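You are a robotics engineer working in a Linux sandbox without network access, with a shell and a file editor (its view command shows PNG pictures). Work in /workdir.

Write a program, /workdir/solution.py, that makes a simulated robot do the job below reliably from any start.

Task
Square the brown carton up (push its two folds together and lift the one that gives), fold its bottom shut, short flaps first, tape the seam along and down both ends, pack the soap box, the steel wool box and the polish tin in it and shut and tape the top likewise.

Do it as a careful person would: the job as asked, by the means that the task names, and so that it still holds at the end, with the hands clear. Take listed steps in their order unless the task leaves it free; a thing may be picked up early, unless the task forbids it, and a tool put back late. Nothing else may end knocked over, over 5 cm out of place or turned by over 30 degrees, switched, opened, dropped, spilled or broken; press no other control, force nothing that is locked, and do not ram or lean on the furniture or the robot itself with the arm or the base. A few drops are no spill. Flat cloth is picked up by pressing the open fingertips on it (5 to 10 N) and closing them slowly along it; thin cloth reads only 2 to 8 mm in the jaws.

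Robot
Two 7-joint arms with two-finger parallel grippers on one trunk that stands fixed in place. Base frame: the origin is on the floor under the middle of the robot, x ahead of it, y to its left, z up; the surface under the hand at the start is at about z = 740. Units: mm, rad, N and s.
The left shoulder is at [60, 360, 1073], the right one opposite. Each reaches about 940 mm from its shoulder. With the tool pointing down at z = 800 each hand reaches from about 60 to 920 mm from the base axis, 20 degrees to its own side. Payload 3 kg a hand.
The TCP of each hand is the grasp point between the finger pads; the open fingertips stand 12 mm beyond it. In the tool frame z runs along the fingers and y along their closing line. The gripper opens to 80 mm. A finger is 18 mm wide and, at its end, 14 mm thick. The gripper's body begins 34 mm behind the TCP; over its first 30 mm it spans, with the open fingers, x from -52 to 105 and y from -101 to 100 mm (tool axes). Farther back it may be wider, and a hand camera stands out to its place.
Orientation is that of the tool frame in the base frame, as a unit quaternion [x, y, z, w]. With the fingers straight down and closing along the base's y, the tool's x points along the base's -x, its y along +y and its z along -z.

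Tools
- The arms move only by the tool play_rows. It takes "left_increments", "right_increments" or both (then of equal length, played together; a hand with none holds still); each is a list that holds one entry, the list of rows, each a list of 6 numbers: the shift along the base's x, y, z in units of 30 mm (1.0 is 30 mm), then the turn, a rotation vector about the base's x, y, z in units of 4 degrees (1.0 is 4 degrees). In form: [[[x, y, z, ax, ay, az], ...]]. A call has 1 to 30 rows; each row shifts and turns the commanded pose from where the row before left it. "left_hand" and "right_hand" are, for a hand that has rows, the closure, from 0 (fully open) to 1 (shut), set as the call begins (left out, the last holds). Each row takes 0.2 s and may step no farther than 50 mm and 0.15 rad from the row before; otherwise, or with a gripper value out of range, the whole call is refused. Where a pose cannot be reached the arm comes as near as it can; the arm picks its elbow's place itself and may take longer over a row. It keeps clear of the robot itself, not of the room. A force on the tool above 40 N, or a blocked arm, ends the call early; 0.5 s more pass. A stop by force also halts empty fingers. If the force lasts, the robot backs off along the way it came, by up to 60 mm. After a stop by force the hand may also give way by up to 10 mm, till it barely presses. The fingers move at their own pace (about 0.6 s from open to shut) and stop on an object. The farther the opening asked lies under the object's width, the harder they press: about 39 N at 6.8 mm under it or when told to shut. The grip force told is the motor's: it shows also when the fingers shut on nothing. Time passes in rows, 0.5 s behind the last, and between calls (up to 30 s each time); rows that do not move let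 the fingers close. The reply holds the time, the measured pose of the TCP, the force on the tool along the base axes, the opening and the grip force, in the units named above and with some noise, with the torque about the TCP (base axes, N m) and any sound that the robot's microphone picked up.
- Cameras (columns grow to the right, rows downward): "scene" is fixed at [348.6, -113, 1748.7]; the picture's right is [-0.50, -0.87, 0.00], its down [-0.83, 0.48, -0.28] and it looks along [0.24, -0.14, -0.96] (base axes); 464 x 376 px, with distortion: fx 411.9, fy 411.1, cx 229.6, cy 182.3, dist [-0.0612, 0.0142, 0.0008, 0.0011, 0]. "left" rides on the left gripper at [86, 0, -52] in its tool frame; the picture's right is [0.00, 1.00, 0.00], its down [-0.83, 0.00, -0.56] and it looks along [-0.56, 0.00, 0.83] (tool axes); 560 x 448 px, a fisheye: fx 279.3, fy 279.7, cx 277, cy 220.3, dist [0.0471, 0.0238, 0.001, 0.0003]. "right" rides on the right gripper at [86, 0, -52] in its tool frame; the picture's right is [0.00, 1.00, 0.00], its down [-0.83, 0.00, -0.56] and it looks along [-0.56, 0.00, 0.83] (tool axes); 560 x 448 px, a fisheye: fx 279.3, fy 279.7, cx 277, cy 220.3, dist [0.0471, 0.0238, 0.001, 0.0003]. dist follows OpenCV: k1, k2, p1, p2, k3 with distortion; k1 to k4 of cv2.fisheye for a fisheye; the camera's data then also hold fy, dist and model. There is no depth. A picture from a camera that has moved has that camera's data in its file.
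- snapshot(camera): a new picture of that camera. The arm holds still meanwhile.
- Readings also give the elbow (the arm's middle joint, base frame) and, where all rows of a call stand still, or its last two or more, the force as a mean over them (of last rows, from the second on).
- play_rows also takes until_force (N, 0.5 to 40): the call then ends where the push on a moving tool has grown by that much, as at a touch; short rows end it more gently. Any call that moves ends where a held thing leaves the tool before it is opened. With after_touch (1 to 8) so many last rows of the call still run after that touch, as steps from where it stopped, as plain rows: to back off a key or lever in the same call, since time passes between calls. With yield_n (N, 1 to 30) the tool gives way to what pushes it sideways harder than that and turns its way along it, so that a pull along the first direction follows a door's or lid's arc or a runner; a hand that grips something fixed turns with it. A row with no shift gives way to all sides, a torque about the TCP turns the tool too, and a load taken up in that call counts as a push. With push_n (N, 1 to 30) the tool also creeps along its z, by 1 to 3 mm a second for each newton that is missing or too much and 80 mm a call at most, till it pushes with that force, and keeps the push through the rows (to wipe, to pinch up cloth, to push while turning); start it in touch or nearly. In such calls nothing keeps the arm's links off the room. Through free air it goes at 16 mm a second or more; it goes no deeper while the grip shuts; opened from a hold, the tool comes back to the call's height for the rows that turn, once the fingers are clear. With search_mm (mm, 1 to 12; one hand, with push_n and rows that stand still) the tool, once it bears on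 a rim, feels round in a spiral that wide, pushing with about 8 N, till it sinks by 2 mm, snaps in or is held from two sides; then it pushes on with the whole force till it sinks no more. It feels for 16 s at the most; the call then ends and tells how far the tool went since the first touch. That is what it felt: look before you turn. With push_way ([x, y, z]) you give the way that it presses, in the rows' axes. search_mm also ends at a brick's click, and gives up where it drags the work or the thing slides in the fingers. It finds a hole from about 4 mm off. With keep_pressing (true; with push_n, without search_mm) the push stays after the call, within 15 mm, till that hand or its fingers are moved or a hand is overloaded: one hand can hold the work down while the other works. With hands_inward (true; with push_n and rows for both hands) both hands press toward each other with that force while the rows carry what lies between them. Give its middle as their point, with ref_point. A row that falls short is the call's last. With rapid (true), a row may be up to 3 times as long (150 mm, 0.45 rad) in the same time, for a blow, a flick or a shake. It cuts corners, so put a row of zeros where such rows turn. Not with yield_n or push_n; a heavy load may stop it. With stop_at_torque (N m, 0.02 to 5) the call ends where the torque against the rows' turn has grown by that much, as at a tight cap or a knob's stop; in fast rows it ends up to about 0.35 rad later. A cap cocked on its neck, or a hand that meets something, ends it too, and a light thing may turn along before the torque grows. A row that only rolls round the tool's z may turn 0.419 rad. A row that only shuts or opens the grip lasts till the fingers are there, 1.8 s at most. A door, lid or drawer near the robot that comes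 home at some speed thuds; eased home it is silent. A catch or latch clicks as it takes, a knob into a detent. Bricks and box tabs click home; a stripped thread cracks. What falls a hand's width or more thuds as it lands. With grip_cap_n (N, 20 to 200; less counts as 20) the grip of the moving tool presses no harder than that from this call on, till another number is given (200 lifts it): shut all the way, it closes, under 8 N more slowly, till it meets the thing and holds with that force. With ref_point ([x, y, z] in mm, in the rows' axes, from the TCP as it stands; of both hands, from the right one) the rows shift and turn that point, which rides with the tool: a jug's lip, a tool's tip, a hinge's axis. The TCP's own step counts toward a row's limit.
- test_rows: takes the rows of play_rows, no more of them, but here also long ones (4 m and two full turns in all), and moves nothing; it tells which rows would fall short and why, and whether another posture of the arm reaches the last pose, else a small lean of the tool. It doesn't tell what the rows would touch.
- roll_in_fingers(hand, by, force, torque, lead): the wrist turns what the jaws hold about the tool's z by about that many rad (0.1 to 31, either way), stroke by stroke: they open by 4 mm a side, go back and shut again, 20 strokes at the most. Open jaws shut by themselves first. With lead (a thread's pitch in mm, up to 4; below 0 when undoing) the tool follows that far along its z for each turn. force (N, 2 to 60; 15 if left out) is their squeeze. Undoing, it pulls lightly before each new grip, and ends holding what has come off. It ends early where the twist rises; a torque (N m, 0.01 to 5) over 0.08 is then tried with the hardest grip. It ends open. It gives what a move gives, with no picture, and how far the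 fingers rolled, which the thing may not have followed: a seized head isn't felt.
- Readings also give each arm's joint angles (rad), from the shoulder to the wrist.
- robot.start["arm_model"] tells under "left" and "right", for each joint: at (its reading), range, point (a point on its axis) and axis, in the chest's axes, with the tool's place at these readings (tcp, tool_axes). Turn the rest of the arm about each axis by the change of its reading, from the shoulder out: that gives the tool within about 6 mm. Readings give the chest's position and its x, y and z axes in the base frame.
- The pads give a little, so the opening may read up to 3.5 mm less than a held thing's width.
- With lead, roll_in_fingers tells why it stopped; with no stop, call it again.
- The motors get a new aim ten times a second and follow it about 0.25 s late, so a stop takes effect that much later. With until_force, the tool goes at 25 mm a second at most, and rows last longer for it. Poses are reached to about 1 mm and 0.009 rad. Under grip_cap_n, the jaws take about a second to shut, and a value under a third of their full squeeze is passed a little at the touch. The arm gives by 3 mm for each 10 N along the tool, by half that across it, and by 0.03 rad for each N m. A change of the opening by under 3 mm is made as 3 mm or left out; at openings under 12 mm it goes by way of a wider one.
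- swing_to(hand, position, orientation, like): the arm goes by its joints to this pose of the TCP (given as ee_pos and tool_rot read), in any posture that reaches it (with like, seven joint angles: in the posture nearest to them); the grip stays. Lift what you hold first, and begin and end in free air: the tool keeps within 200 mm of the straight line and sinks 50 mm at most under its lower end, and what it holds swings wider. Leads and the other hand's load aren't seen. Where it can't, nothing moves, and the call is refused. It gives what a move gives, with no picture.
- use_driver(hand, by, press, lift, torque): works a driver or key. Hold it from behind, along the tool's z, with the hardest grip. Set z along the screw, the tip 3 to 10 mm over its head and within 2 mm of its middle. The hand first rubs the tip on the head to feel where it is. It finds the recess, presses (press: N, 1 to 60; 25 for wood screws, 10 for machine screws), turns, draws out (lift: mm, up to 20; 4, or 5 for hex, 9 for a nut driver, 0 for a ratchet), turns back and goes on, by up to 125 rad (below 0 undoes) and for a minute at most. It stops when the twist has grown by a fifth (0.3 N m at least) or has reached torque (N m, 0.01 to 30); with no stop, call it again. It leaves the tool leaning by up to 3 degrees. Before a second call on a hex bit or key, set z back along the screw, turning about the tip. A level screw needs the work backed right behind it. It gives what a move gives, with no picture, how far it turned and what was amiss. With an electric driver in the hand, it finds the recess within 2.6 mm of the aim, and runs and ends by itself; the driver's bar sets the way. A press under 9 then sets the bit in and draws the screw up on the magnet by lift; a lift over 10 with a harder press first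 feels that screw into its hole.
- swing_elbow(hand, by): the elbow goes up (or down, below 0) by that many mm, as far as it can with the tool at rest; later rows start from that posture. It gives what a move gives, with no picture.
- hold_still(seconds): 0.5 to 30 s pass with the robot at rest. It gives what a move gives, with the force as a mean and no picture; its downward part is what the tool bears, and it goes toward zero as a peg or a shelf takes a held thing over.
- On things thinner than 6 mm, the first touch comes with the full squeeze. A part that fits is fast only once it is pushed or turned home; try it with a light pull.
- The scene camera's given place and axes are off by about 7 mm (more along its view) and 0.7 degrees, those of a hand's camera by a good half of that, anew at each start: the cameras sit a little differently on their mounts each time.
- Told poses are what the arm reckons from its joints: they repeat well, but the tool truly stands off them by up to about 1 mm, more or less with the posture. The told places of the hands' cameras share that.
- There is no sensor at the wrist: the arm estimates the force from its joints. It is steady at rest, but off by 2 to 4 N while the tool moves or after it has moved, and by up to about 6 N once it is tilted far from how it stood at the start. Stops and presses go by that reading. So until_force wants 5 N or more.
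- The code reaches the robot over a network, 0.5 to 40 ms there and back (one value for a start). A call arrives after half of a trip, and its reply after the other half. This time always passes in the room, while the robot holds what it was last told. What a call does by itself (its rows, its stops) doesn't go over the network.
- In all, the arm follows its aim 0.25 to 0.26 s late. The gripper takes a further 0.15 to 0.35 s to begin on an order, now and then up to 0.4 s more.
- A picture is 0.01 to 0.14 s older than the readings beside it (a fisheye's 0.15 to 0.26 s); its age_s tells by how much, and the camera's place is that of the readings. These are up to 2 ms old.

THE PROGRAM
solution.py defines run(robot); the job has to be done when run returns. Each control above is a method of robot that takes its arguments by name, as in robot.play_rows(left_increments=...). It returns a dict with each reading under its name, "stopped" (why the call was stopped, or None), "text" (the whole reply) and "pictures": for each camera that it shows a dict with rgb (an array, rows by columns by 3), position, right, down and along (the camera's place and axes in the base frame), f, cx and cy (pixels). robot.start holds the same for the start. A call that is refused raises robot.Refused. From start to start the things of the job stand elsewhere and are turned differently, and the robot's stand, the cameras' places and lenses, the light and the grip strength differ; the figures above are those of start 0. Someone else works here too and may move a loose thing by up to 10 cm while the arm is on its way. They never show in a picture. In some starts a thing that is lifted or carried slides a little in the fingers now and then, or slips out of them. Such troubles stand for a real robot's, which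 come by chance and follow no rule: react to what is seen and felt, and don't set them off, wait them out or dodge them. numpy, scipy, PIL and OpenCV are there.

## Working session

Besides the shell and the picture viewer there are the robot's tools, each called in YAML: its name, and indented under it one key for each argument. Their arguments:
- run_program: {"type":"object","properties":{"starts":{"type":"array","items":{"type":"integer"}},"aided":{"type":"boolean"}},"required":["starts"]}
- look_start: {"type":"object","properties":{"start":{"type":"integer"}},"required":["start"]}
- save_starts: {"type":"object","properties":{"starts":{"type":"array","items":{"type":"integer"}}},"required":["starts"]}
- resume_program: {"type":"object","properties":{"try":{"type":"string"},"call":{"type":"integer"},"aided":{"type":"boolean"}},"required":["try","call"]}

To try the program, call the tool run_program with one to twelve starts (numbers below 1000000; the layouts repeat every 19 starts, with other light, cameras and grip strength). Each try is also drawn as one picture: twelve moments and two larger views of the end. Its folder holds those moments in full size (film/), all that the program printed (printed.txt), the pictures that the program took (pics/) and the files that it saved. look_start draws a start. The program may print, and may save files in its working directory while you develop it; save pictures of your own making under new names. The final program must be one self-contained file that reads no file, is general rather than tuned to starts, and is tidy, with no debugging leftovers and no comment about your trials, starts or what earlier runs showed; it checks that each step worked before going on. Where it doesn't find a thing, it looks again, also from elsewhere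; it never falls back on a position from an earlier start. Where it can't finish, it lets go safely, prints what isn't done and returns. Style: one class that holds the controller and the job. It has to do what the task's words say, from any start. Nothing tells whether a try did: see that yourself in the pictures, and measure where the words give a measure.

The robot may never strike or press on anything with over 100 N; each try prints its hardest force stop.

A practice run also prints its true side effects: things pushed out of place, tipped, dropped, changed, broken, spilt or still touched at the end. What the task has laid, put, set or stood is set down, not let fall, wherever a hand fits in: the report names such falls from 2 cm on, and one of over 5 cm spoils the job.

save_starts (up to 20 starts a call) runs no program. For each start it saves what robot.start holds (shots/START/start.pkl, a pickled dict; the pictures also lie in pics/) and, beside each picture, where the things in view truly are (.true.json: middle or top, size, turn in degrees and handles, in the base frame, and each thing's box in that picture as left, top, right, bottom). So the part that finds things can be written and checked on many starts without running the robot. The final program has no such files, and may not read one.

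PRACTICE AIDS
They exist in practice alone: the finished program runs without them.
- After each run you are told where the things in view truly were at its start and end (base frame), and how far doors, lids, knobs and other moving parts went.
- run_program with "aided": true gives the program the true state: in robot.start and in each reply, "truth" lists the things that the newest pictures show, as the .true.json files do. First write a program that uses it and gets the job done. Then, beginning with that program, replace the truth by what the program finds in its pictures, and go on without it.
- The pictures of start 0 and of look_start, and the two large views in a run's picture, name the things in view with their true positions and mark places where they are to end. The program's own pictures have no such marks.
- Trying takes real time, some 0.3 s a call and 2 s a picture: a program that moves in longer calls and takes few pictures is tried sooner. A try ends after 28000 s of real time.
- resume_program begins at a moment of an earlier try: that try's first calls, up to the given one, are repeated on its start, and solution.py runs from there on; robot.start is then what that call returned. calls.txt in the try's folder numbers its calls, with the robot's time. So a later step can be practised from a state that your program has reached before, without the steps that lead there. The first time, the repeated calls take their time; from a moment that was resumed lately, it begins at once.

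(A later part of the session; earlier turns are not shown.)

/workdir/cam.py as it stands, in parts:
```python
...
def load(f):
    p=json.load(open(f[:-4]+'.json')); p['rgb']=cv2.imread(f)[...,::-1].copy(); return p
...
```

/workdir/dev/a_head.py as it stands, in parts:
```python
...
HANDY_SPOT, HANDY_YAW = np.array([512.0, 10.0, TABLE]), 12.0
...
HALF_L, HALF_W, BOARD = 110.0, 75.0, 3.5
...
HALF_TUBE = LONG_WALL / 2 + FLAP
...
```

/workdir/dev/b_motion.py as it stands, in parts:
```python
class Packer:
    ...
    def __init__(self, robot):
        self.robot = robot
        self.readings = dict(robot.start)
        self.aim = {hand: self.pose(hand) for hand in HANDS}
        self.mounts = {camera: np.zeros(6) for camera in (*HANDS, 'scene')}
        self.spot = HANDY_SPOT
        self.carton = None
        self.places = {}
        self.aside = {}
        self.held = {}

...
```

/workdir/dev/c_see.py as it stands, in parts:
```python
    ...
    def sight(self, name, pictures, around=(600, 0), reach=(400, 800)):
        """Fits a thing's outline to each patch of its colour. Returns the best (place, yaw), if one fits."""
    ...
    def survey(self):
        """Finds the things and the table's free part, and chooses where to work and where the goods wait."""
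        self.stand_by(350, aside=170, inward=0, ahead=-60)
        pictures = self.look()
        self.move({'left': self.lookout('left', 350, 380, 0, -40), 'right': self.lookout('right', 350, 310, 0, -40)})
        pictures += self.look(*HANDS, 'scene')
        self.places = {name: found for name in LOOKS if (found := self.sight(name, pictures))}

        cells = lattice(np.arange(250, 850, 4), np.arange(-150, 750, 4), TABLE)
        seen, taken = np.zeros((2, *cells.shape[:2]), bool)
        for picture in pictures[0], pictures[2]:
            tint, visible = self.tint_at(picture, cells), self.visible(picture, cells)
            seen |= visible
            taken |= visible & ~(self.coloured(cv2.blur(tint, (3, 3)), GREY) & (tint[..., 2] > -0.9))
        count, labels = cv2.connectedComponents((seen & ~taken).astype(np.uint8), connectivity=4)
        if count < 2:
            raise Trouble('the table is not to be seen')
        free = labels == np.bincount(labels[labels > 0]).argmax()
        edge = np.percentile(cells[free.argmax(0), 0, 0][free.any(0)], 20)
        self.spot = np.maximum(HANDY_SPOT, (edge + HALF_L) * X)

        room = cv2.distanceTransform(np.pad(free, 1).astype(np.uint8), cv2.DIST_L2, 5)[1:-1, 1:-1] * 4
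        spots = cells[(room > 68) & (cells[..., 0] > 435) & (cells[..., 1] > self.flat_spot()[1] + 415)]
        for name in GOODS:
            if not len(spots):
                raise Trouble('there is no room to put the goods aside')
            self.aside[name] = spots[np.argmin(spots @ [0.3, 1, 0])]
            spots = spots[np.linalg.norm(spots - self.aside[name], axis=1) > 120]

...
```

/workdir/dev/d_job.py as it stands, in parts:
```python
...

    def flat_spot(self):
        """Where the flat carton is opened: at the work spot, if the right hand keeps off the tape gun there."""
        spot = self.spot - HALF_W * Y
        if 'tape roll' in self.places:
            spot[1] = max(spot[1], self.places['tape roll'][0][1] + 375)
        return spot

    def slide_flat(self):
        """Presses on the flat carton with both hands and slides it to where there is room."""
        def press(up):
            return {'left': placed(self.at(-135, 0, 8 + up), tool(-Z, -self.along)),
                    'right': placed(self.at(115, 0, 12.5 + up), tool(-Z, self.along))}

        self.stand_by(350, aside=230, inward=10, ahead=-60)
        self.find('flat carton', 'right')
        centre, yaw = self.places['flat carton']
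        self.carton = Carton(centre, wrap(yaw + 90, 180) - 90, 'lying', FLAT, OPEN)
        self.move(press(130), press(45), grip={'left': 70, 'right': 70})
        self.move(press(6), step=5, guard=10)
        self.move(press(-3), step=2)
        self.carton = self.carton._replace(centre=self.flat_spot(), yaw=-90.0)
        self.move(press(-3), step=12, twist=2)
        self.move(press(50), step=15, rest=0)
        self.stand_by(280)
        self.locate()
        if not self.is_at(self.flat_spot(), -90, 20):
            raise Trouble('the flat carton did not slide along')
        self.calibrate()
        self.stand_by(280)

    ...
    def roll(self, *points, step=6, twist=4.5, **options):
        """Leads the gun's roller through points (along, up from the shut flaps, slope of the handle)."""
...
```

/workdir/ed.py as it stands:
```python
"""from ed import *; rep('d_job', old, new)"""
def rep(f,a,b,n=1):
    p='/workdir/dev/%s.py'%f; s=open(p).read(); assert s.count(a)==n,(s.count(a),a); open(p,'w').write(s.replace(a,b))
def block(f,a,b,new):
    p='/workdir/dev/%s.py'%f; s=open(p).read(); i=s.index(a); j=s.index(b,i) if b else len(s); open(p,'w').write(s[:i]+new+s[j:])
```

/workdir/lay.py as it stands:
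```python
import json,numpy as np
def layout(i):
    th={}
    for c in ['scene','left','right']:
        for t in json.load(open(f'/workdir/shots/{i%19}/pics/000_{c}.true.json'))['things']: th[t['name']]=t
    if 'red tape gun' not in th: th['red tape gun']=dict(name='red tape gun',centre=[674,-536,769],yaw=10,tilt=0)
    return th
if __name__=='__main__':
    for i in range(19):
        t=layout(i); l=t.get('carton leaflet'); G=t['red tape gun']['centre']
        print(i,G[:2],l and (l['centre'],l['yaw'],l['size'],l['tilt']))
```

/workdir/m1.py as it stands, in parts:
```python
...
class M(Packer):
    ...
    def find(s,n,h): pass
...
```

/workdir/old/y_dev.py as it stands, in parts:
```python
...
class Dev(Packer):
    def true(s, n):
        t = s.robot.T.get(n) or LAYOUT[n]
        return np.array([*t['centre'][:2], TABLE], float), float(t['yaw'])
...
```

View /workdir/v/a.png

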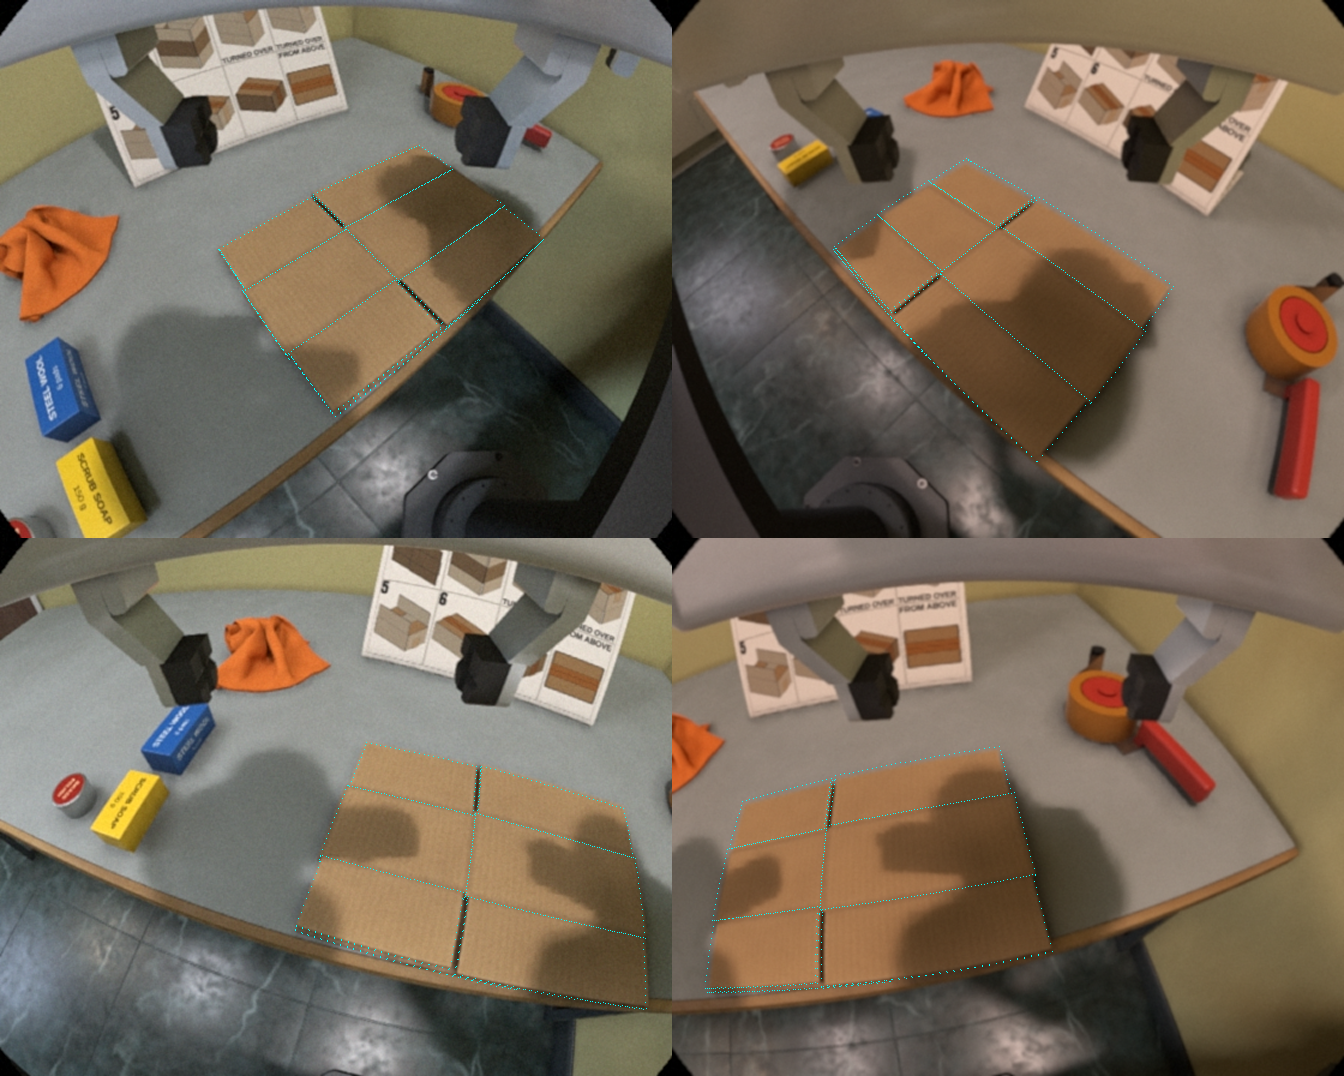

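```bash
cd /workdir && python3 - <<'E'
from ed import *
rep('c_see',"""        edge = np.percentile(cells[free.argmax(0), 0, 0][free.any(0)], 20)
        self.spot = np.maximum(HANDY_SPOT, (edge + HALF_L) * X)
""","""        edge = np.percentile(cells[free.argmax(0), 0, 0][free.any(0)], 20)
        self.spot = np.maximum(HANDY_SPOT, (edge + HALF_L) * X)
        self.flat_spot = np.maximum(self.spot - HALF_W * Y, [edge + HALF_TUBE + 28, self.places['tape roll'][0][1] + 375, 0])
""")
rep('c_see',"self.flat_spot()[1]","self.flat_spot[1]")
rep('c_see',"""(found := self.sight(name, pictures))}
""","""(found := self.sight(name, pictures))}
        if 'tape roll' not in self.places:
            self.find('tape roll', 'right')
""")
block('d_job',"    def flat_spot(self):","    def slide_flat(self):","")
rep('d_job',"self.flat_spot()","self.flat_spot",2)
rep('a_head',"self.spot = HANDY_SPOT\n","self.spot = self.flat_spot = HANDY_SPOT\n")
E
cat m1.py m2.py; python3 -c "
import lay,pickle,json,glob
for s in range(19):
    T={t['name']:t for f in glob.glob('shots/%d/pics/*.true.json'%s) for t in (lambda j: j if isinstance(j,list) else j.get('things',j))(json.load(open(f)))}
    print(s,T.get('red tape gun',{}).get('centre'),end='; ')
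"
```

```text
import sys,numpy as np,mock,lay
src=''.join(open(f'dev/{f}.py').read() for f in open('parts').read().split()); exec(src)
FOOT=dict(enumerate([750,860,880,690,850,695,810,870,870,790,800,895,840,820,800,850,880,825,665]))
class M(Packer):
    def survey(s):
        T=s.T; f=lambda n:(np.array([*T[n]['centre'][:2],740.]),T[n]['yaw'])
        s.stand_by(350, aside=170, inward=0, ahead=-60); s.move({'left': s.lookout('left', 350, 380, 0, -40), 'right': s.lookout('right', 350, 310, 0, -40)})
        s.places={n:f(n) for n in GOODS}; G,y=f('red tape gun'); roll=G+turn(Z,y)@[38,7.5,0]; c,cy=f('brown carton')
        s.places.update({'tape roll':(roll,0),'gun handle':(roll+turn(Z,y)@(GUN_HANDLE*[1,1,0]),y),'flat carton':(c+75*heading(cy),cy)})
        s.spot=np.maximum(HANDY_SPOT,(G[0]-265+126)*X); y=s.flat_spot()[1]+416
        s.aside={n:np.array([max(G[0]-190,436)+110*(k%2),y+120*(k//2)+60*(k%2),740.]) for k,n in enumerate(GOODS)}
    def width(s,h): return 22 if h=='right' else 52
    def find(s,n,h): pass
    def look(s,*a): return []
    def fit(s,p,m,g,sp): return g
    def locate(s,**k):
        s.carton=s.carton._replace(**k)
        if s.carton.stance!='lying': s.carton=s.carton._replace(centre=s.spot+s.off)
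    def handle_in_fingers(s): return np.ones(3,bool)
    def look_inside(s,n):
        s.move({**s.inside(225), 'right': s.lookout('right', 300, 330)}, step=30); s.k=getattr(s,'k',0)+1
        return None if s.k%2 else {'soap':-77,'stee':77,'poli':0}[n[:4]]
    def inspect_tape(s):
        s.look=lambda *a:[0]; s.tint_at=lambda *a:np.array([[[1,0,0]],[[0,0,0]]]); Packer.inspect_tape(s)
    def feel(s,a,u,sl,push): s.roll((a+push[0],u+push[1],sl)); return a,u
def go(i,off=(0,0),only=False,last=99,quiet=False):
    r=mock.Mock(i); m=M(r); m.T=lay.layout(i); m.off=np.r_[off,0]; G=np.array(m.T['red tape gun']['centre'],float)
    r.obst={'gun':(G,turn(Z,10),np.array([153,63,29])),'leaf':(np.array([FOOT[i]+67,G[1]+370,873]),turn(Y,27),np.array([2,260,149])),'cloth':(np.array([G[0]+189,G[1]+766,775]),np.eye(3),np.array([90,100,36])),'wall':(np.array([500,G[1]-275,1000]),np.eye(3),np.array([1000,100,1000]))}
    for k,(_,f,*a) in enumerate(m.steps()):
        if k>last: break
        r.tag='%d %s'%(k,f.__name__[:12]); f(*a)
    if not quiet: print('==',i,m.spot,off,'t',int(r.t),'calls',r.calls); r.report(only)
    return r
import m1,sys
from multiprocessing import Pool
import io,contextlib
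def f(a):
    b=io.StringIO()
    with contextlib.redirect_stdout(b): m1.go(a[0],a[1:],only=True)
    return b.getvalue()
if __name__=='__main__':
    with Pool(2) as p:
        for o in p.map(f,eval(sys.argv[1])): print(o,end='')
0 [574.0, -586.0, 769.0]; 1 [674.0, -436.0, 769.0]; 2 None; 3 [524.0, -486.0, 769.0]; 4 [624.0, -436.0, 769.0]; 5 [574.0, -536.0, 769.0]; 6 [624.0, -386.0, 769.0]; 7 [674.0, -386.0, 769.0]; 8 [674.0, -386.0, 769.0]; 9 [574.0, -536.0, 769.0]; 10 [574.0, -536.0, 769.0]; 11 [724.0, -386.0, 769.0]; 12 None; 13 [624.0, -436.0, 769.0]; 14 [624.0, -436.0, 769.0]; 15 [624.0, -536.0, 769.0]; 16 [624.0, -436.0, 769.0]; 17 [574.0, -486.0, 769.0]; 18 [524.0, -536.0, 769.0]; Traceback (most recent call last):
  File "<stdin>", line 16, in <module>
  File "/workdir/ed.py", line 3, in rep
    p='/workdir/dev/%s.py'%f; s=open(p).read(); assert s.count(a)==n,(s.count(a),a); open(p,'w').write(s.replace(a,b))
                                                       ^^^^^^^^^^^^^
AssertionError: (0, 'self.spot = HANDY_SPOT\n')
```

```bash
cd /workdir && python3 - <<'E'
from ed import *
rep('b_motion',"self.spot = HANDY_SPOT\n","self.spot = self.flat_spot = HANDY_SPOT\n")
s=open('m1.py').read()
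s=s.replace("s.spot=np.maximum(HANDY_SPOT,(G[0]-265+126)*X); y=s.flat_spot()[1]+416","e=G[0]-241; s.spot=np.maximum(HANDY_SPOT,(e+110)*X); s.flat_spot=np.maximum(s.spot-75*Y,[e+154.5,roll[1]+375,0]); y=s.flat_spot[1]+416")
open('m1.py','w').write(s)
E
time python3 m2.py "[(11,0,0),(7,0,0)]"
```

```text
== 11 [593.  10. 740.] (0, 0) t 660 calls 286
! 5 square_up      t  96 L 0.72 j4 R 0.74 j4 err 0/0 arms  116 bar/bar     ymin -459 elbow z  13 lcam   dq 0.22r obs   4 gun/rcam
== 7 [543.  10. 740.] (0, 0) t 667 calls 286
! 5 square_up      t 103 L 0.58 j4 R 0.59 j4 err 0/0 arms  113 wrist/wrist ymin -485 elbow z  13 lcam   dq 0.24r obs   4 gun/rcam
real	0m4.156s
user	0m7.898s
sys	0m0.089s
```

```bash
cd /workdir && ./rs - 0 99 && echo ok
```

```text
ok
```

run_program:
  starts: [18,11,7,3]
  aided: true

```text
start 18: the program ran to its end; ended at 256 s after 140 calls; force stops 1, the hardest at 40 N; side effects: none; picture: runs/034_start18/film.png
truly, at the start (base frame, mm): brown carton middle [421.0, -221.0, 742.0], turned -76.0 degrees; soap box middle [525.0, 120.0, 757.0], turned -98.0 degrees; brown carton inside top [378.0, -232.0, 818.0], turned -76.0 degrees; steel wool box middle [493.0, -12.0, 760.0], turned -25.0 degrees; polish tin middle [337.0, 95.0, 756.0], turned 177.0 degrees; brown carton back wall middle [457.0, -367.0, 751.0], turned to 178.0 degrees (shut 90.0, open 0.0); brown carton left wall middle [413.0, -187.0, 748.0], turned to 2.0 degrees (shut 90.0, open 0.0); brown carton front top flap middle [507.0, -200.0, 742.0], turned to 0.0 degrees (shut 90.0, open 0.0); brown carton back top flap middle [543.0, -346.0, 751.0], turned to 0.0 degrees (shut 90.0, open 0.0); brown carton left top flap middle [495.0,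 -167.0, 748.0], turned to 0.0 degrees (shut 90.0, open 0.0); brown carton front bottom flap middle [335.0, -242.0, 742.0], turned to 0.0 degrees (shut 90.0, open 0.0); brown carton back bottom flap middle [370.0, -388.0, 751.0], turned to 0.0 degrees (shut 90.0, open 0.0); brown carton left bottom flap middle [330.0, -207.0, 748.0], turned to 0.0 degrees (shut 90.0, open 0.0); orange cloth middle [713.0, 230.0, 766.0], its own corners [[787.0, 193.0, 743.0], [703.0, 278.0, 743.0], [615.0, 285.0, 743.0], [712.0, 106.0, 743.0]], 28% lying open; red tape gun middle [524.0, -536.0, 769.0], turned 10.0 degrees; carton leaflet middle [780.0, -136.0, 873.0], turned -85.0 degrees
truly, at the end (base frame, mm): brown carton middle [494.0, 83.0, 866.0], turned -168.0 degrees; soap box middle [449.0, 355.0, 757.0], turned 1.0 degrees; brown carton inside top [510.0, 8.0, 911.0], turned -168.0 degrees; steel wool box middle [575.0, 355.0, 760.0], turned -1.0 degrees; polish tin middle [688.0, 374.0, 756.0], turned -143.0 degrees; brown carton front bottom flap middle [494.0, 82.0, 955.0], turned to 1.5 degrees (shut 90.0, open 0.0); brown carton back bottom flap middle [522.0, -68.0, 955.0], turned to 0.0 degrees (shut 90.0, open 0.0); brown carton right bottom flap middle [436.0, -9.0, 908.0], turned to 97.3 degrees (shut 90.0, open 0.0); brown carton back wall middle [522.0, -68.0, 866.0], turned to 91.4 degrees (shut 90.0, open 0.0); brown carton right wall middle [399.0, -16.0, 866.0], turned to 88.6 degrees (shut 90.0, open 0.0); brown carton left bottom flap middle [582.0, 23.0, 926.0], turned to 70.8 degrees (shut 90.0, open 0.0); brown carton left wall middle [618.0, 30.0, 866.0], turned to 88.6 degrees (shut 90.0, open 0.0); brown carton front top flap middle [494.0,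 83.0, 778.0], turned to 0.1 degrees (shut 90.0, open 0.0); brown carton right top flap middle [399.0, -15.0, 782.0], turned to 0.0 degrees (shut 90.0, open 0.0); brown carton back top flap middle [522.0, -67.0, 778.0], turned to 1.4 degrees (shut 90.0, open 0.0); brown carton left top flap middle [618.0, 30.0, 782.0], turned to 0.2 degrees (shut 90.0, open 0.0)
truly, parts that move: brown carton back wall turns from 90 (shut) to 0 (open) degrees: 178 at the start, 45 to 178 on the way, 91.4 at the end; brown carton left wall turns from 90 (shut) to 0 (open) degrees: 2 at the start, 2 to 135 on the way, 88.6 at the end; brown carton front top flap turns from 90 (shut) to 0 (open) degrees: 0 at the start, -0.7 to 0.1 on the way, 0.1 at the end; brown carton back top flap turns from 90 (shut) to 0 (open) degrees: 0 at the start, 0 to 1.9 on the way, 1.4 at the end; brown carton left top flap turns from 90 (shut) to 0 (open) degrees: 0 at the start, 0 to 0.2 on the way, 0.2 at the end; brown carton front bottom flap turns from 90 (shut) to 0 (open) degrees: 0 at the start, -1.9 to 7 on the way, 1.5 at the end; brown carton back bottom flap turns from 90 (shut) to 0 (open) degrees: 0 at the start, 0 to 0 on the way, 0 at the end; brown carton left bottom flap turns from 90 (shut) to 0 (open) degrees: 0 at the start, 0 to 118.2 on the way, 70.8 at the end

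start 11: the program ran to its end; ended at 240 s after 140 calls; force stops 1, the hardest at 40 N; side effects: none; picture: runs/034_start11/film.png
truly, at the start (base frame, mm): brown carton middle [660.0, -5.0, 742.0], turned -90.0 degrees; soap box middle [705.0, 173.0, 757.0], turned 142.0 degrees; brown carton inside top [615.0, -5.0, 818.0], turned -90.0 degrees; steel wool box middle [642.0, 293.0, 760.0], turned 139.0 degrees; polish tin middle [545.0, 182.0, 756.0], turned 101.0 degrees; brown carton back bottom flap middle [571.0, -155.0, 751.0], turned to 0.0 degrees (shut 90.0, open 0.0); brown carton back wall middle [660.0, -155.0, 751.0], turned to 178.0 degrees (shut 90.0, open 0.0); brown carton front bottom flap middle [571.0, -5.0, 742.0], turned to 0.0 degrees (shut 90.0, open 0.0); brown carton left bottom flap middle [575.0, 30.0, 748.0], turned to 0.0 degrees (shut 90.0, open 0.0); brown carton back top flap middle [749.0, -155.0, 751.0], turned to 0.0 degrees (shut 90.0, open 0.0); brown carton left wall middle [660.0, 30.0, 748.0], turned to 2.0 degrees (shut 90.0, open 0.0); red tape gun middle [724.0, -386.0, 769.0], turned 10.0 degrees; brown carton front top flap middle [749.0, -5.0, 742.0], turned to 0.0 degrees (shut 90.0, open 0.0); brown carton left top flap middle [745.0, 30.0, 748.0], turned to 0.0 degrees (shut 90.0, open 0.0)
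truly, at the end (base frame, mm): brown carton middle [576.0, 84.0, 866.0], turned -169.0 degrees; soap box middle [557.0, 419.0, 757.0], turned -179.0 degrees; brown carton inside top [591.0, 9.0, 911.0], turned -169.0 degrees; steel wool box middle [694.0, 421.0, 760.0], turned 177.0 degrees; polish tin middle [623.0, 518.0, 756.0], turned 141.0 degrees; brown carton front bottom flap middle [576.0, 83.0, 955.0], turned to 1.3 degrees (shut 90.0, open 0.0); brown carton back bottom flap middle [602.0, -68.0, 955.0], turned to 0.0 degrees (shut 90.0, open 0.0); brown carton right bottom flap middle [516.0, -8.0, 908.0], turned to 97.4 degrees (shut 90.0, open 0.0); brown carton back wall middle [602.0, -68.0, 866.0], turned to 91.9 degrees (shut 90.0, open 0.0); brown carton right wall middle [479.0, -14.0, 866.0], turned to 88.1 degrees (shut 90.0, open 0.0); brown carton left bottom flap middle [663.0, 24.0, 927.0], turned to 68.5 degrees (shut 90.0, open 0.0); brown carton left wall middle [698.0, 30.0, 866.0], turned to 88.1 degrees (shut 90.0, open 0.0); brown carton front top flap middle [576.0, 84.0, 778.0], turned to 0.0 degrees (shut 90.0, open 0.0); brown carton right top flap middle [479.0, -14.0, 782.0], turned to 0.0 degrees (shut 90.0, open 0.0); brown carton back top flap middle [602.0, -67.0, 778.0], turned to 0.7 degrees (shut 90.0, open 0.0); brown carton left top flap middle [698.0, 30.0, 782.0], turned to -0.0 degrees (shut 90.0, open 0.0)
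truly, parts that move: brown carton back bottom flap turns from 90 (shut) to 0 (open) degrees: 0 at the start, 0 to 0 on the way, 0 at the end; brown carton back wall turns from 90 (shut) to 0 (open) degrees: 178 at the start, 45 to 178 on the way, 91.9 at the end; brown carton front bottom flap turns from 90 (shut) to 0 (open) degrees: 0 at the start, -1.9 to 5 on the way, 1.3 at the end; brown carton left bottom flap turns from 90 (shut) to 0 (open) degrees: 0 at the start, 0 to 114.6 on the way, 68.5 at the end; brown carton back top flap turns from 90 (shut) to 0 (open) degrees: 0 at the start, 0 to 1.3 on the way, 0.7 at the end; brown carton left wall turns from 90 (shut) to 0 (open) degrees: 2 at the start, 2 to 135 on the way, 88.1 at the end; brown carton front top flap turns from 90 (shut) to 0 (open) degrees: 0 at the start, -0.9 to 0 on the way, 0 at the end; brown carton left top flap turns from 90 (shut) to 0 (open) degrees: 0 at the start, 0 to 0 on the way, -0 at the end

start 7: the program ran to its end; ended at 252 s after 142 calls; force stops 1, the hardest at 40 N; side effects: none; picture: runs/034_start7/film.png
truly, at the start (base frame, mm): brown carton middle [596.0, -45.0, 742.0], turned -65.0 degrees; soap box middle [791.0, 126.0, 757.0], turned 63.0 degrees; brown carton inside top [556.0, -64.0, 818.0], turned -65.0 degrees; steel wool box middle [671.0, 261.0, 760.0], turned -85.0 degrees; polish tin middle [499.0, 142.0, 756.0], turned 133.0 degrees; brown carton back bottom flap middle [579.0, -219.0, 751.0], turned to 0.0 degrees (shut 90.0, open 0.0); brown carton back wall middle [659.0, -182.0, 751.0], turned to 178.0 degrees (shut 90.0, open 0.0); red tape gun middle [674.0, -386.0, 769.0], turned 10.0 degrees; brown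 carton front bottom flap middle [516.0, -83.0, 742.0], turned to 0.0 degrees (shut 90.0, open 0.0); brown carton back top flap middle [740.0, -144.0, 751.0], turned to 0.0 degrees (shut 90.0, open 0.0); brown carton left bottom flap middle [504.0, -49.0, 748.0], turned to 0.0 degrees (shut 90.0, open 0.0); brown carton left wall middle [581.0, -14.0, 748.0], turned to 2.0 degrees (shut 90.0, open 0.0); brown carton left top flap middle [659.0, 22.0, 748.0], turned to 0.0 degrees (shut 90.0, open 0.0); brown carton front top flap middle [677.0, -8.0, 742.0], turned to 0.0 degrees (shut 90.0, open 0.0)
truly, at the end (base frame, mm): brown carton middle [524.0, 84.0, 866.0], turned -168.0 degrees; soap box middle [505.0, 402.0, 757.0], turned -180.0 degrees; brown carton inside top [540.0, 9.0, 911.0], turned -168.0 degrees; steel wool box middle [628.0, 403.0, 760.0], turned 0.0 degrees; polish tin middle [499.0, 523.0, 756.0], turned 172.0 degrees; brown carton front bottom flap middle [524.0, 83.0, 955.0], turned to 1.5 degrees (shut 90.0, open 0.0); brown carton back bottom flap middle [553.0, -67.0, 955.0], turned to 0.0 degrees (shut 90.0, open 0.0); brown carton right bottom flap middle [466.0, -7.0, 909.0], turned to 97.0 degrees (shut 90.0, open 0.0); brown carton back wall middle [553.0, -67.0, 866.0], turned to 91.2 degrees (shut 90.0, open 0.0); brown carton left bottom flap middle [613.0, 25.0, 926.0], turned to 70.4 degrees (shut 90.0, open 0.0); brown carton right wall middle [429.0, -14.0, 866.0], turned to 88.8 degrees (shut 90.0, open 0.0); brown carton left wall middle [648.0, 31.0, 866.0], turned to 88.8 degrees (shut 90.0, open 0.0); brown carton front top flap middle [524.0, 84.0, 778.0], turned to -0.1 degrees (shut 90.0, open 0.0); brown carton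 right top flap middle [429.0, -14.0, 782.0], turned to -0.0 degrees (shut 90.0, open 0.0); brown carton back top flap middle [552.0, -66.0, 778.0], turned to 0.9 degrees (shut 90.0, open 0.0); brown carton left top flap middle [648.0, 31.0, 782.0], turned to -0.0 degrees (shut 90.0, open 0.0)
truly, parts that move: brown carton back bottom flap turns from 90 (shut) to 0 (open) degrees: 0 at the start, 0 to 0 on the way, 0 at the end; brown carton back wall turns from 90 (shut) to 0 (open) degrees: 178 at the start, 45 to 178 on the way, 91.2 at the end; brown carton front bottom flap turns from 90 (shut) to 0 (open) degrees: 0 at the start, -1.9 to 6.1 on the way, 1.5 at the end; brown carton back top flap turns from 90 (shut) to 0 (open) degrees: 0 at the start, 0 to 1.3 on the way, 0.9 at the end; brown carton left bottom flap turns from 90 (shut) to 0 (open) degrees: 0 at the start, 0 to 117.7 on the way, 70.4 at the end; brown carton left wall turns from 90 (shut) to 0 (open) degrees: 2 at the start, 2 to 135 on the way, 88.8 at the end; brown carton left top flap turns from 90 (shut) to 0 (open) degrees: 0 at the start, 0 to 0 on the way, -0 at the end; brown carton front top flap turns from 90 (shut) to 0 (open) degrees: 0 at the start, -0.6 to 0.1 on the way, -0.1 at the end

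start 3: the program ran to its end; ended at 250 s after 140 calls; force stops 1, the hardest at 40 N; side effects: none; picture: runs/034_start3/film.png
truly, at the start (base frame, mm): brown carton middle [498.0, -136.0, 742.0], turned -90.0 degrees; soap box middle [595.0, 85.0, 757.0], turned -90.0 degrees; brown carton inside top [453.0, -136.0, 818.0], turned -90.0 degrees; steel wool box middle [312.0, 101.0, 760.0], turned 78.0 degrees; polish tin middle [562.0, 205.0, 756.0], turned 74.0 degrees; brown carton back top flap middle [586.0, -286.0, 751.0], turned to 0.0 degrees (shut 90.0, open 0.0); brown carton back wall middle [498.0, -286.0, 751.0], turned to 178.0 degrees (shut 90.0, open 0.0); carton leaflet middle [789.0, -180.0, 873.0], turned -90.0 degrees; brown carton front top flap middle [587.0, -136.0, 742.0], turned to 0.0 degrees (shut 90.0, open 0.0); brown carton back bottom flap middle [409.0, -286.0, 751.0], turned to 0.0 degrees (shut 90.0, open 0.0); brown carton left top flap middle [583.0, -101.0, 748.0], turned to 0.0 degrees (shut 90.0, open 0.0); brown carton left wall middle [498.0, -101.0, 748.0], turned to 2.0 degrees (shut 90.0, open 0.0); orange cloth middle [713.0, 280.0, 766.0], its own corners [[787.0, 243.0, 743.0], [704.0, 327.0, 743.0], [616.0, 335.0, 743.0], [712.0, 156.0, 743.0]], 28% lying open; brown carton front bottom flap middle [409.0, -136.0, 742.0], turned to 0.0 degrees (shut 90.0, open 0.0); brown carton left bottom flap middle [413.0, -101.0, 748.0], turned to 0.0 degrees (shut 90.0, open 0.0); red tape gun middle [524.0, -486.0, 769.0], turned 10.0 degrees
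truly, at the end (base frame, mm): brown carton middle [494.0, 84.0, 866.0], turned -168.0 degrees; soap box middle [441.0, 354.0, 757.0], turned 0.0 degrees; brown carton inside top [510.0, 9.0, 911.0], turned -168.0 degrees; steel wool box middle [559.0, 382.0, 760.0], turned -179.0 degrees; polish tin middle [443.0, 473.0, 756.0], turned 114.0 degrees; brown carton front bottom flap middle [495.0, 83.0, 955.0], turned to 1.5 degrees (shut 90.0, open 0.0); brown carton back bottom flap middle [522.0, -67.0, 955.0], turned to 0.0 degrees (shut 90.0, open 0.0); brown carton right bottom flap middle [436.0, -8.0, 909.0], turned to 96.5 degrees (shut 90.0, open 0.0); brown carton back wall middle [522.0, -67.0, 866.0], turned to 91.6 degrees (shut 90.0, open 0.0); brown carton right wall middle [399.0, -14.0, 866.0], turned to 88.4 degrees (shut 90.0, open 0.0); brown carton left bottom flap middle [582.0, 25.0, 925.0], turned to 71.3 degrees (shut 90.0, open 0.0); brown carton left wall middle [618.0, 31.0, 866.0], turned to 88.4 degrees (shut 90.0, open 0.0); brown carton front top flap middle [494.0, 84.0, 778.0], turned to -0.1 degrees (shut 90.0, open 0.0); brown carton right top flap middle [399.0, -14.0, 782.0], turned to -0.0 degrees (shut 90.0, open 0.0); brown carton back top flap middle [522.0, -67.0, 778.0], turned to 1.0 degrees (shut 90.0, open 0.0); brown carton left top flap middle [618.0, 31.0, 782.0], turned to 0.0 degrees (shut 90.0, open 0.0)
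truly, parts that move: brown carton back top flap turns from 90 (shut) to 0 (open) degrees: 0 at the start, 0 to 1.7 on the way, 1 at the end; brown carton back wall turns from 90 (shut) to 0 (open) degrees: 178 at the start, 45 to 178 on the way, 91.6 at the end; brown carton front top flap turns from 90 (shut) to 0 (open) degrees: 0 at the start, -0.8 to 0.1 on the way, -0.1 at the end; brown carton back bottom flap turns from 90 (shut) to 0 (open) degrees: 0 at the start, 0 to 0 on the way, 0 at the end; brown carton left top flap turns from 90 (shut) to 0 (open) degrees: 0 at the start, 0 to 0 on the way, 0 at the end; brown carton left wall turns from 90 (shut) to 0 (open) degrees: 2 at the start, 2 to 135 on the way, 88.4 at the end; brown carton front bottom flap turns from 90 (shut) to 0 (open) degrees: 0 at the start, -2 to 7 on the way, 1.5 at the end; brown carton left bottom flap turns from 90 (shut) to 0 (open) degrees: 0 at the start, 0 to 119 on the way, 71.3 at the end
```

```bash
cd /workdir; ./ll 034 'measured|mounts|TROUBLE|FAILED|DONE|Error|handle|inside|== step'
```

```text
## 11
== step 0 survey [] after call 0 t=0
== step 1 put_aside ['soap box'] after call 9 t=5
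== step 2 put_aside ['steel wool box'] after call 21 t=26
== step 3 put_aside ['polish tin'] after call 33 t=46
== step 4 slide_flat [] after call 45 t=66
 measured lying [642.3 6.6] y-89.5 s90.1 [-0. 0. 0. 0.] m0.95 err [-2.7 0.1] 0.5
 mounts [1.4 3.8 -0.3 -0.1 -0.1 -0. ] [-0.2 2.9 2.8 -0.3 0.2 0.2] 88.2 [0.4 0.5]
== step 5 square_up [] after call 71 t=97
 measured lying [645.1 86.7] y-89.7 s-2.6 [0. 0. 0. 0.] m0.86 err [0.1 1.2] 0.3
== step 6 stand_bottom_up [] after call 88 t=146
 measured bottom up [592.5 11.1] y90.3 s0.4 [1. -0. 0. -1.] m0.82 err [1. 1.1] 0.3
== step 7 fold_short_flaps [] after call 99 t=168
 measured bottom up [590.1 10. ] y12.2 s2.9 [-1. 1. 0. -1.] m0.80 err [-0.4 1. ] 2.8
 measured bottom up [588.9 9. ] y11.6 s1.8 [69. 96. 2. -0.] m0.78 err [-0.1 1. ] 1.9
TROUBLE a short flap sprang back up
 measured bottom up [588.7 8.9] y11.6 s1.7 [69. 96. 2. -1.] m0.78 err [-0.3 0.9] 1.9
 note: stopped in row 9 (right hand): the force on the tool passed its limit at 40 N (the readings are from after the stop) (hand on the other arm); t
TROUBLE stopped in row 9 (right hand): the force on the tool passed its limit at 40 N (the readings are from after the stop) (hand on the other arm); 
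FAILED stopped in row 9 (right hand): the force on the tool passed its limit at 40 N (the readings are from after the stop) (hand on the other arm); t
## 18
== step 0 survey [] after call 0 t=0
== step 1 put_aside ['soap box'] after call 9 t=6
== step 2 put_aside ['steel wool box'] after call 21 t=29
== step 3 put_aside ['polish tin'] after call 33 t=50
== step 4 slide_flat [] after call 45 t=72
 measured lying [507. -62.8] y-87.9 s89.3 [0. 0. 0. 0.] m0.94 err [-1.5 6.2] 0.1
 mounts [-2.8 4.1 -2. -0.4 -0.1 0. ] [-2.5 -1.1 1.5 -0.1 -0.4 0.2] 88.1 [0.5 -0.1]
== step 5 square_up [] after call 71 t=107
 measured lying [506.9 8.6] y-88.6 s-2.6 [0. 0. 0. 0.] m0.90 err [0.9 -0.9] 0.4
== step 6 stand_bottom_up [] after call 88 t=160
 measured bottom up [512.9 8.9] y91.6 s0.4 [-0. -0. 0. -0.] m0.80 err [0.9 -1.1] 0.1
== step 7 fold_short_flaps [] after call 99 t=182
 measured bottom up [510.6 8.9] y11.9 s2.5 [0. -0. 0. -0.] m0.82 err [0.6 -0.1] 2.9
 measured bottom up [508.5 6.9] y11.8 s1.4 [72. 97. 2. -0.] m0.85 err [0.5 -0.6] 1.3
TROUBLE a short flap sprang back up
 measured bottom up [508.5 7. ] y11.7 s1.4 [72. 97. 2. -0.] m0.85 err [0.5 -0.5] 1.2
 note: stopped in row 9 (right hand): the force on the tool passed its limit at 40 N (the readings are from after the stop); the commanded pose is now
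TROUBLE stopped in row 9 (right hand): the force on the tool passed its limit at 40 N (the readings are from after the stop); the commanded pose is no
FAILED stopped in row 9 (right hand): the force on the tool passed its limit at 40 N (the readings are from after the stop); the commanded pose is now
## 3
== step 0 survey [] after call 0 t=0
== step 1 put_aside ['soap box'] after call 9 t=6
== step 2 put_aside ['steel wool box'] after call 21 t=29
== step 3 put_aside ['polish tin'] after call 33 t=53
== step 4 slide_flat [] after call 45 t=73
 measured lying [508.2 -63. ] y-89.6 s88.2 [0. 0. -0. 0.] m0.95 err [1.2 3. ] 0.4
 mounts [1.8 1.3 4.1 -0.4 -0.3 -0.1] [-1.6 -0.8 -2.4 0.4 0. 0.2] 88.1 [0.8 -0.6]
== step 5 square_up [] after call 71 t=105
 measured lying [508.8 13.4] y-89.9 s-2.5 [0. 0. -0. 0.] m0.90 err [0.8 -0.1] 0.1
== step 6 stand_bottom_up [] after call 88 t=156
 measured bottom up [512.5 10. ] y90.3 s0.3 [0. -0. 0. -1.] m0.82 err [0.5 0. ] 0.3
== step 7 fold_short_flaps [] after call 99 t=177
 measured bottom up [511.1 9.8] y12.2 s2.9 [0. 0. 1. -1.] m0.81 err [0.6 -0.2] 2.8
 measured bottom up [509. 8.6] y11.8 s1.6 [72. 96. 2. -1.] m0.85 err [1. 0.1] 1.3
TROUBLE a short flap sprang back up
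 measured bottom up [509. 8.6] y11.8 s1.6 [72. 96. 2. -1.] m0.85 err [1. 0.1] 1.3
 note: stopped in row 9 (right hand): the force on the tool passed its limit at 40 N (the readings are from after the stop) (hand on the other arm); t
TROUBLE stopped in row 9 (right hand): the force on the tool passed its limit at 40 N (the readings are from after the stop) (hand on the other arm); 
FAILED stopped in row 9 (right hand): the force on the tool passed its limit at 40 N (the readings are from after the stop) (hand on the other arm); t
## 7
== step 0 survey [] after call 0 t=0
== step 1 put_aside ['soap box'] after call 9 t=6
== step 2 put_aside ['steel wool box'] after call 23 t=33
== step 3 put_aside ['polish tin'] after call 35 t=55
== step 4 slide_flat [] after call 47 t=75
 measured lying [597.8 -15.2] y-92.3 s89.1 [0. 0. -0. 0.] m0.95 err [-0.2 -0.2] -0.3
 mounts [0.2 -2.5 1.7 -0.3 -0.2 0.2] [-0.3 -2. -6.5 -0.6 -0.2 0.3] 88.0 [-0.1 -0.8]
== step 5 square_up [] after call 73 t=108
 measured lying [602.1 61.7] y-92.9 s-2.8 [0. 0. 0. 0.] m0.86 err [1.1 -1.3] 0.1
== step 6 stand_bottom_up [] after call 90 t=158
 measured bottom up [543.7 9. ] y87.1 s0.1 [1. 0. 0. -1.] m0.84 err [0.7 -0.5] -0.3
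== step 7 fold_short_flaps [] after call 101 t=179
 measured bottom up [540.7 9.9] y12.0 s2.7 [-1. 1. 2. -1.] m0.82 err [-0.3 -0.1] 2.3
 measured bottom up [538.1 8.6] y11.5 s1.1 [71. 95. 3. -0.] m0.81 err [-0.4 0.1] 0.6
TROUBLE a short flap sprang back up
 measured bottom up [538.1 8.7] y11.5 s1.0 [71. 95. 3. -1.] m0.81 err [-0.4 0.2] 0.7
 note: stopped in row 9 (right hand): the force on the tool passed its limit at 40 N (the readings are from after the stop); the commanded pose is now
TROUBLE stopped in row 9 (right hand): the force on the tool passed its limit at 40 N (the readings are from after the stop); the commanded pose is no
FAILED stopped in row 9 (right hand): the force on the tool passed its limit at 40 N (the readings are from after the stop); the commanded pose is now
```

```bash
cd /workdir && grep -n "def fold_short" -A32 old/*.py | cut -d- -f3- | cut -c1-190 | head -60; ./lg 034 3 7 7 v | cut -c1-200; ./lg 031 0 7 7 v | cut -c1-200
```

```text
old/d_job.py:171:    def fold_short_flaps(self, rim, overbend):
        """Bends both short flaps far into the carton and holds them, so that they spring back to level."""
        def press(angle, gap=0.0, radius=None):
            station = {}
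            radius = radius or np.interp(angle, [0, 90], [58, 40])
            for hand, inward in (('left', -self.along), ('right', self.along)):
                steep = 90 if hand == 'left' else 76
                rot = tool(inward * cos(steep) - Z * sin(steep), np.cross(inward, Z))
                spread = inward * sin(steep) + Z * cos(steep)
                outer = Z * sin(angle) - inward * cos(angle)
                touch = (self.centre - inward * HALF_L + (rim - BOARD) * Z + radius * (inward * sin(angle) + Z * cos(angle))
                         + outer * (BOARD / 2 + gap + max(0, -14 * spread @ outer, 20 - 0.35 * (angle + 90 - steep))))
                station[hand] = placed(touch - spread * opening[hand] / 2, rot)
            return station

        opening = {'left': 42, 'right': 80}
        self.move(press(0, 6, 92), press(0, 6), grip=opening, step=35, rest=0)
        self.move(*[press(angle) for angle in np.linspace(0, overbend, 22)])
        self.wait(12)
        self.move(*[press(angle) for angle in np.linspace(overbend, 60, 9)], press(25, 5, 100), rest=0)
        self.stand_by(rim + 193)

    def on_long_flap(self, hand, rim, angle, radius, gap=0.0, face=1, steep=42):
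        """A pose with both fingertips on a long flap's outer (face = 1) or inner (face = -1) side."""
        inward = -self.across if hand == 'left' else self.across
        rot = tool(inward * cos(steep) - Z * sin(steep), -inward)
        normal = face * (Z * sin(angle) - inward * cos(angle))
        touch = self.centre - inward * HALF_W + rim * Z + radius * (inward * sin(angle) + Z * cos(angle))
        return placed(touch + normal * (BOARD / 2 + gap + 9 * abs(rot[:, 0] @ normal)), rot)

    def spread_long_flaps(self, rim):
        def press(angle, radius=58, gap=0):
            return {hand: self.on_long_flap(hand, rim, angle, radius, gap, -1, 60) for hand in HANDS}

old/y_dev.py:78:    def fold_short_flaps(s, *a): s.locate(); Packer.fold_short_flaps(s, *a)
    def fold_long_flaps(s, *a): s.locate(); Packer.fold_long_flaps(s, *a)
    def tape(s, *a): s.locate(); Packer.tape(s, *a)
    def turn_upright(s): s.locate(); Packer.turn_upright(s)
    def spread_long_flaps(s, *a): s.locate(); Packer.spread_long_flaps(s, *a)
    def pack(s, *a): s.locate(); Packer.pack(s, *a)
    def return_gun(s):
        Packer.return_gun(s); s.locate(); rim = s.robot.T['brown carton']['centre'][2] + 50.5 - TABLE
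        if INSPECT:
            for way in (1, -1):
                inward = -s.across * cos(35) - way * s.along * sin(35)
                eye = placed(s.at(200 * way, 120, rim + 60), tool(inward * cos(65) - Z * sin(65), -inward), (86, 0, -52))
                s.move({'left': shifted(eye, 50 * Z), 'right': shifted(s.lookout('right', 330), -200 * Y)}, {'left': eye}); s.shot('left')
                s.stand_by(330)
    def find_good(s, n): return s.true(n)
    def find_gun(s): return s.true('red tape gun')


def drive(robot, cls, resume=None, first=0, last=99, after=None):
    global LAYOUT, START
    import sys; sys.path.insert(0, '/workdir'); import lay
    START = int(os.getcwd().split('start')[-1].split('_')[0]) if 'start' in os.getcwd() else robot.layout
    LAYOUT = lay.layout(START); states = {}
    tap = Tap(robot); p = cls(tap)
    if resume:
        states = pickle.load(open('/workdir/runs/%s_start%d/states.pkl' % (resume, START), 'rb'))
== step 7 fold_short_flaps [] after call 99 t=177
@100 L-2,-1,0 w40 R0,0,1 w80 [435,10,866] y-90 t90 B0,0,0,0 T0,0,0,0 W89
 note: head pan, tilt: [-0.199, 1.004]
@101 L-1,-1,1 w40 R0,0,1 w80
 note: head pan, tilt: [-0.199, 1.004]
@102 L-2,0,1 w3 R0,0,1 w80 [436,10,866]
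 note: head pan, tilt: [-0.199, 1.004]
@103 L-2,0,-2 w3 R0,0,1 w80 [433,11,880] t93 B0,-1,0,0
 note: head pan, tilt: [-0.199, 1.004]
@104 L-2,-1,-1 w3 R0,0,0 w80 [497,88,880] y-168 t92 B0,-2,0,0 W87
 note: head pan, tilt: [-0.199, 1.004]
@105 L0,0,1 w3 R0,0,0 w80 [498,86,866] t90 B0,0,0,0
 note: head pan, tilt: [-0.199, 1.004]
@106 L0,0,1 w40 R0,0,0 w80
 note: head pan, tilt: [-0.199, 1.004]
@107 L-1,-2,0 w40 R-1,0,0 w80
 note: head pan, tilt: [-0.199, 1.004]
@108 L0,-2,0 w80 R-1,-1,0 w80
 note: head pan, tilt: [-0.199, 1.004]
@109 L0,-2,1 w80 R-3,-1,1 w80
 note: head pan, tilt: [-0.199, 1.004]
@110 L0,-2,0 w80 R-2,-1,1 w80
 note: head pan, tilt: [-0.199, 1.004]
 measured bottom up [511.1 9.8] y12.2 s2.9 [0. 0. 1. -1.] m0.81 err [0.6 -0.2] 2.8
@113 L0,0,1 w42 R-2,0,0 w80
 note: head pan, tilt: [-0.199, 1.004]
@114 L-2,0,0 w42 R0,0,0 w80
 note: head pan, tilt: [-0.199, 1.004]
@115 L-8,-2,33 w43 R3,-1,5 w80 [502,86,872] y-169 B0,6,117,157 T1,0,0,0 W89
 note: head pan, tilt: [-0.199, 1.004]
@116 L-7,-1,32 w43 R3,-1,4 w80 y-168 B0,6,118,158
 note: head pan, tilt: [-0.199, 1.004]
@117 L-7,-1,31 w43 R3,-1,4 w80 B0,7,119,158
 note: head pan, tilt: [-0.199, 1.004]
@118 L-1,0,0 w42 R-1,-2,1 w80 [494,84,866] B0,1,71,96 W88
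 note: head pan, tilt: [-0.199, 1.004]
@119 L0,-1,0 w80 R-1,-1,-1 w80
 note: head pan, tilt: [-0.199, 1.004]
@120 L-1,-1,0 w80 R-1,0,-1 w80
 note: head pan, tilt: [-0.199, 1.004]
@121 L-1,-1,0 w80 R-1,0,-2 w80
 note: head pan, tilt: [-0.199, 1.004]
 measured bottom up [509. 8.6] y11.8 s1.6 [72. 96. 2. -1.] m0.85 err [1. 0.1] 1.3
TROUBLE a short flap sprang back up
@125 L0,-1,0 w80 R0,0,-2 w80
 note: head pan, tilt: [-0.199, 1.004]
@126 L-1,-1,1 w80 R-2,-2,-1 w80
 note: head pan, tilt: [-0.199, 1.004]
@127 L-1,-1,0 w80 R-2,-2,-1 w80
 note: head pan, tilt: [-0.199, 1.004]
@128 L-1,-2,1 w80 R-2,0,0 w80
 note: head pan, tilt: [-0.199, 1.004]
@129 L-1,-2,1 w80 R-2,0,0 w80
 note: head pan, tilt: [-0.199, 1.004]
@130 L-1,-2,1 w80 R-2,0,0 w80
 note: head pan, tilt: [-0.199, 1.004]
 measured bottom up [509. 8.6] y11.8 s1.6 [72. 96. 2. -1.] m0.85 err [1. 0.1] 1.3
@133 L0,0,0 w42 R-1,-2,2 w80
 note: head pan, tilt: [-0.201, 1.004]
 note: stopped in row 9 (right hand): the force on the tool passed its limit at 40 N (the readings are from after the stop) (hand on the other arm); the commanded pose is now the measured one
TROUBLE stopped in row 9 (right hand): the force on the tool passed its limit at 40 N (the readings are from after the stop) (hand on the other arm); the commanded pose is now the measured one
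@135 L-1,-1,0 w62 R-3,-2,0 w80
 note: head pan, tilt: [-0.199, 1.004]
@136 L-1,-2,0 w62 R-1,-1,-1 w80
 note: head pan, tilt: [-0.199, 1.004]
@137 L-1,-1,0 w62 R-2,-1,-1 w80
 note: head pan, tilt: [-0.199, 1.004]
@138 L-1,0,0 w80 R-1,1,0 w80
 note: head pan, tilt: [-0.199, 1.004]
@139 L-1,0,1 w80 R-1,0,1 w80
 note: head pan, tilt: [-0.199, 1.004]
@140 L-2,0,1 w80 R-1,0,0 w80
 note: head pan, tilt: [-0.199, 1.004]
FAILED stopped in row 9 (right hand): the force on the tool passed its limit at 40 N (the readings are from after the stop) (hand on the other arm); the commanded pose is now the measured one
== step 7 carry_to [] after call 60 t=136
 located: off [-3.8 -0.2 0. ] 0.3
@63 L1,2,0 w39 R0,2,0 w80 [443,7,866] y-90 t90 B0,0,0,0 T0,0,0,0 W89
@64 L0,1,1 w39 R0,1,0 w80
@65 L0,1,1 w3 R0,1,0 w80
@66 L0,0,-2 w3 R0,1,0 w80 [441,7,880] t92 B0,-1,0,0
@67 L-1,0,-1 w3 R0,1,-1 w80 [512,86,880] y-169 B0,-2,0,0 W87
@68 L1,0,1 w3 R0,1,0 w80 [512,84,866] t90 B0,0,0,0
@69 L0,0,1 w40 R0,1,0 w80
@70 L0,1,-2 w40 R-1,0,-1 w80
@71 L2,-1,-1 w80 R-2,1,0 w80
@72 L1,0,-1 w80 R-1,1,-1 w80
@73 L0,-1,-1 w80 R-1,1,-1 w80
```

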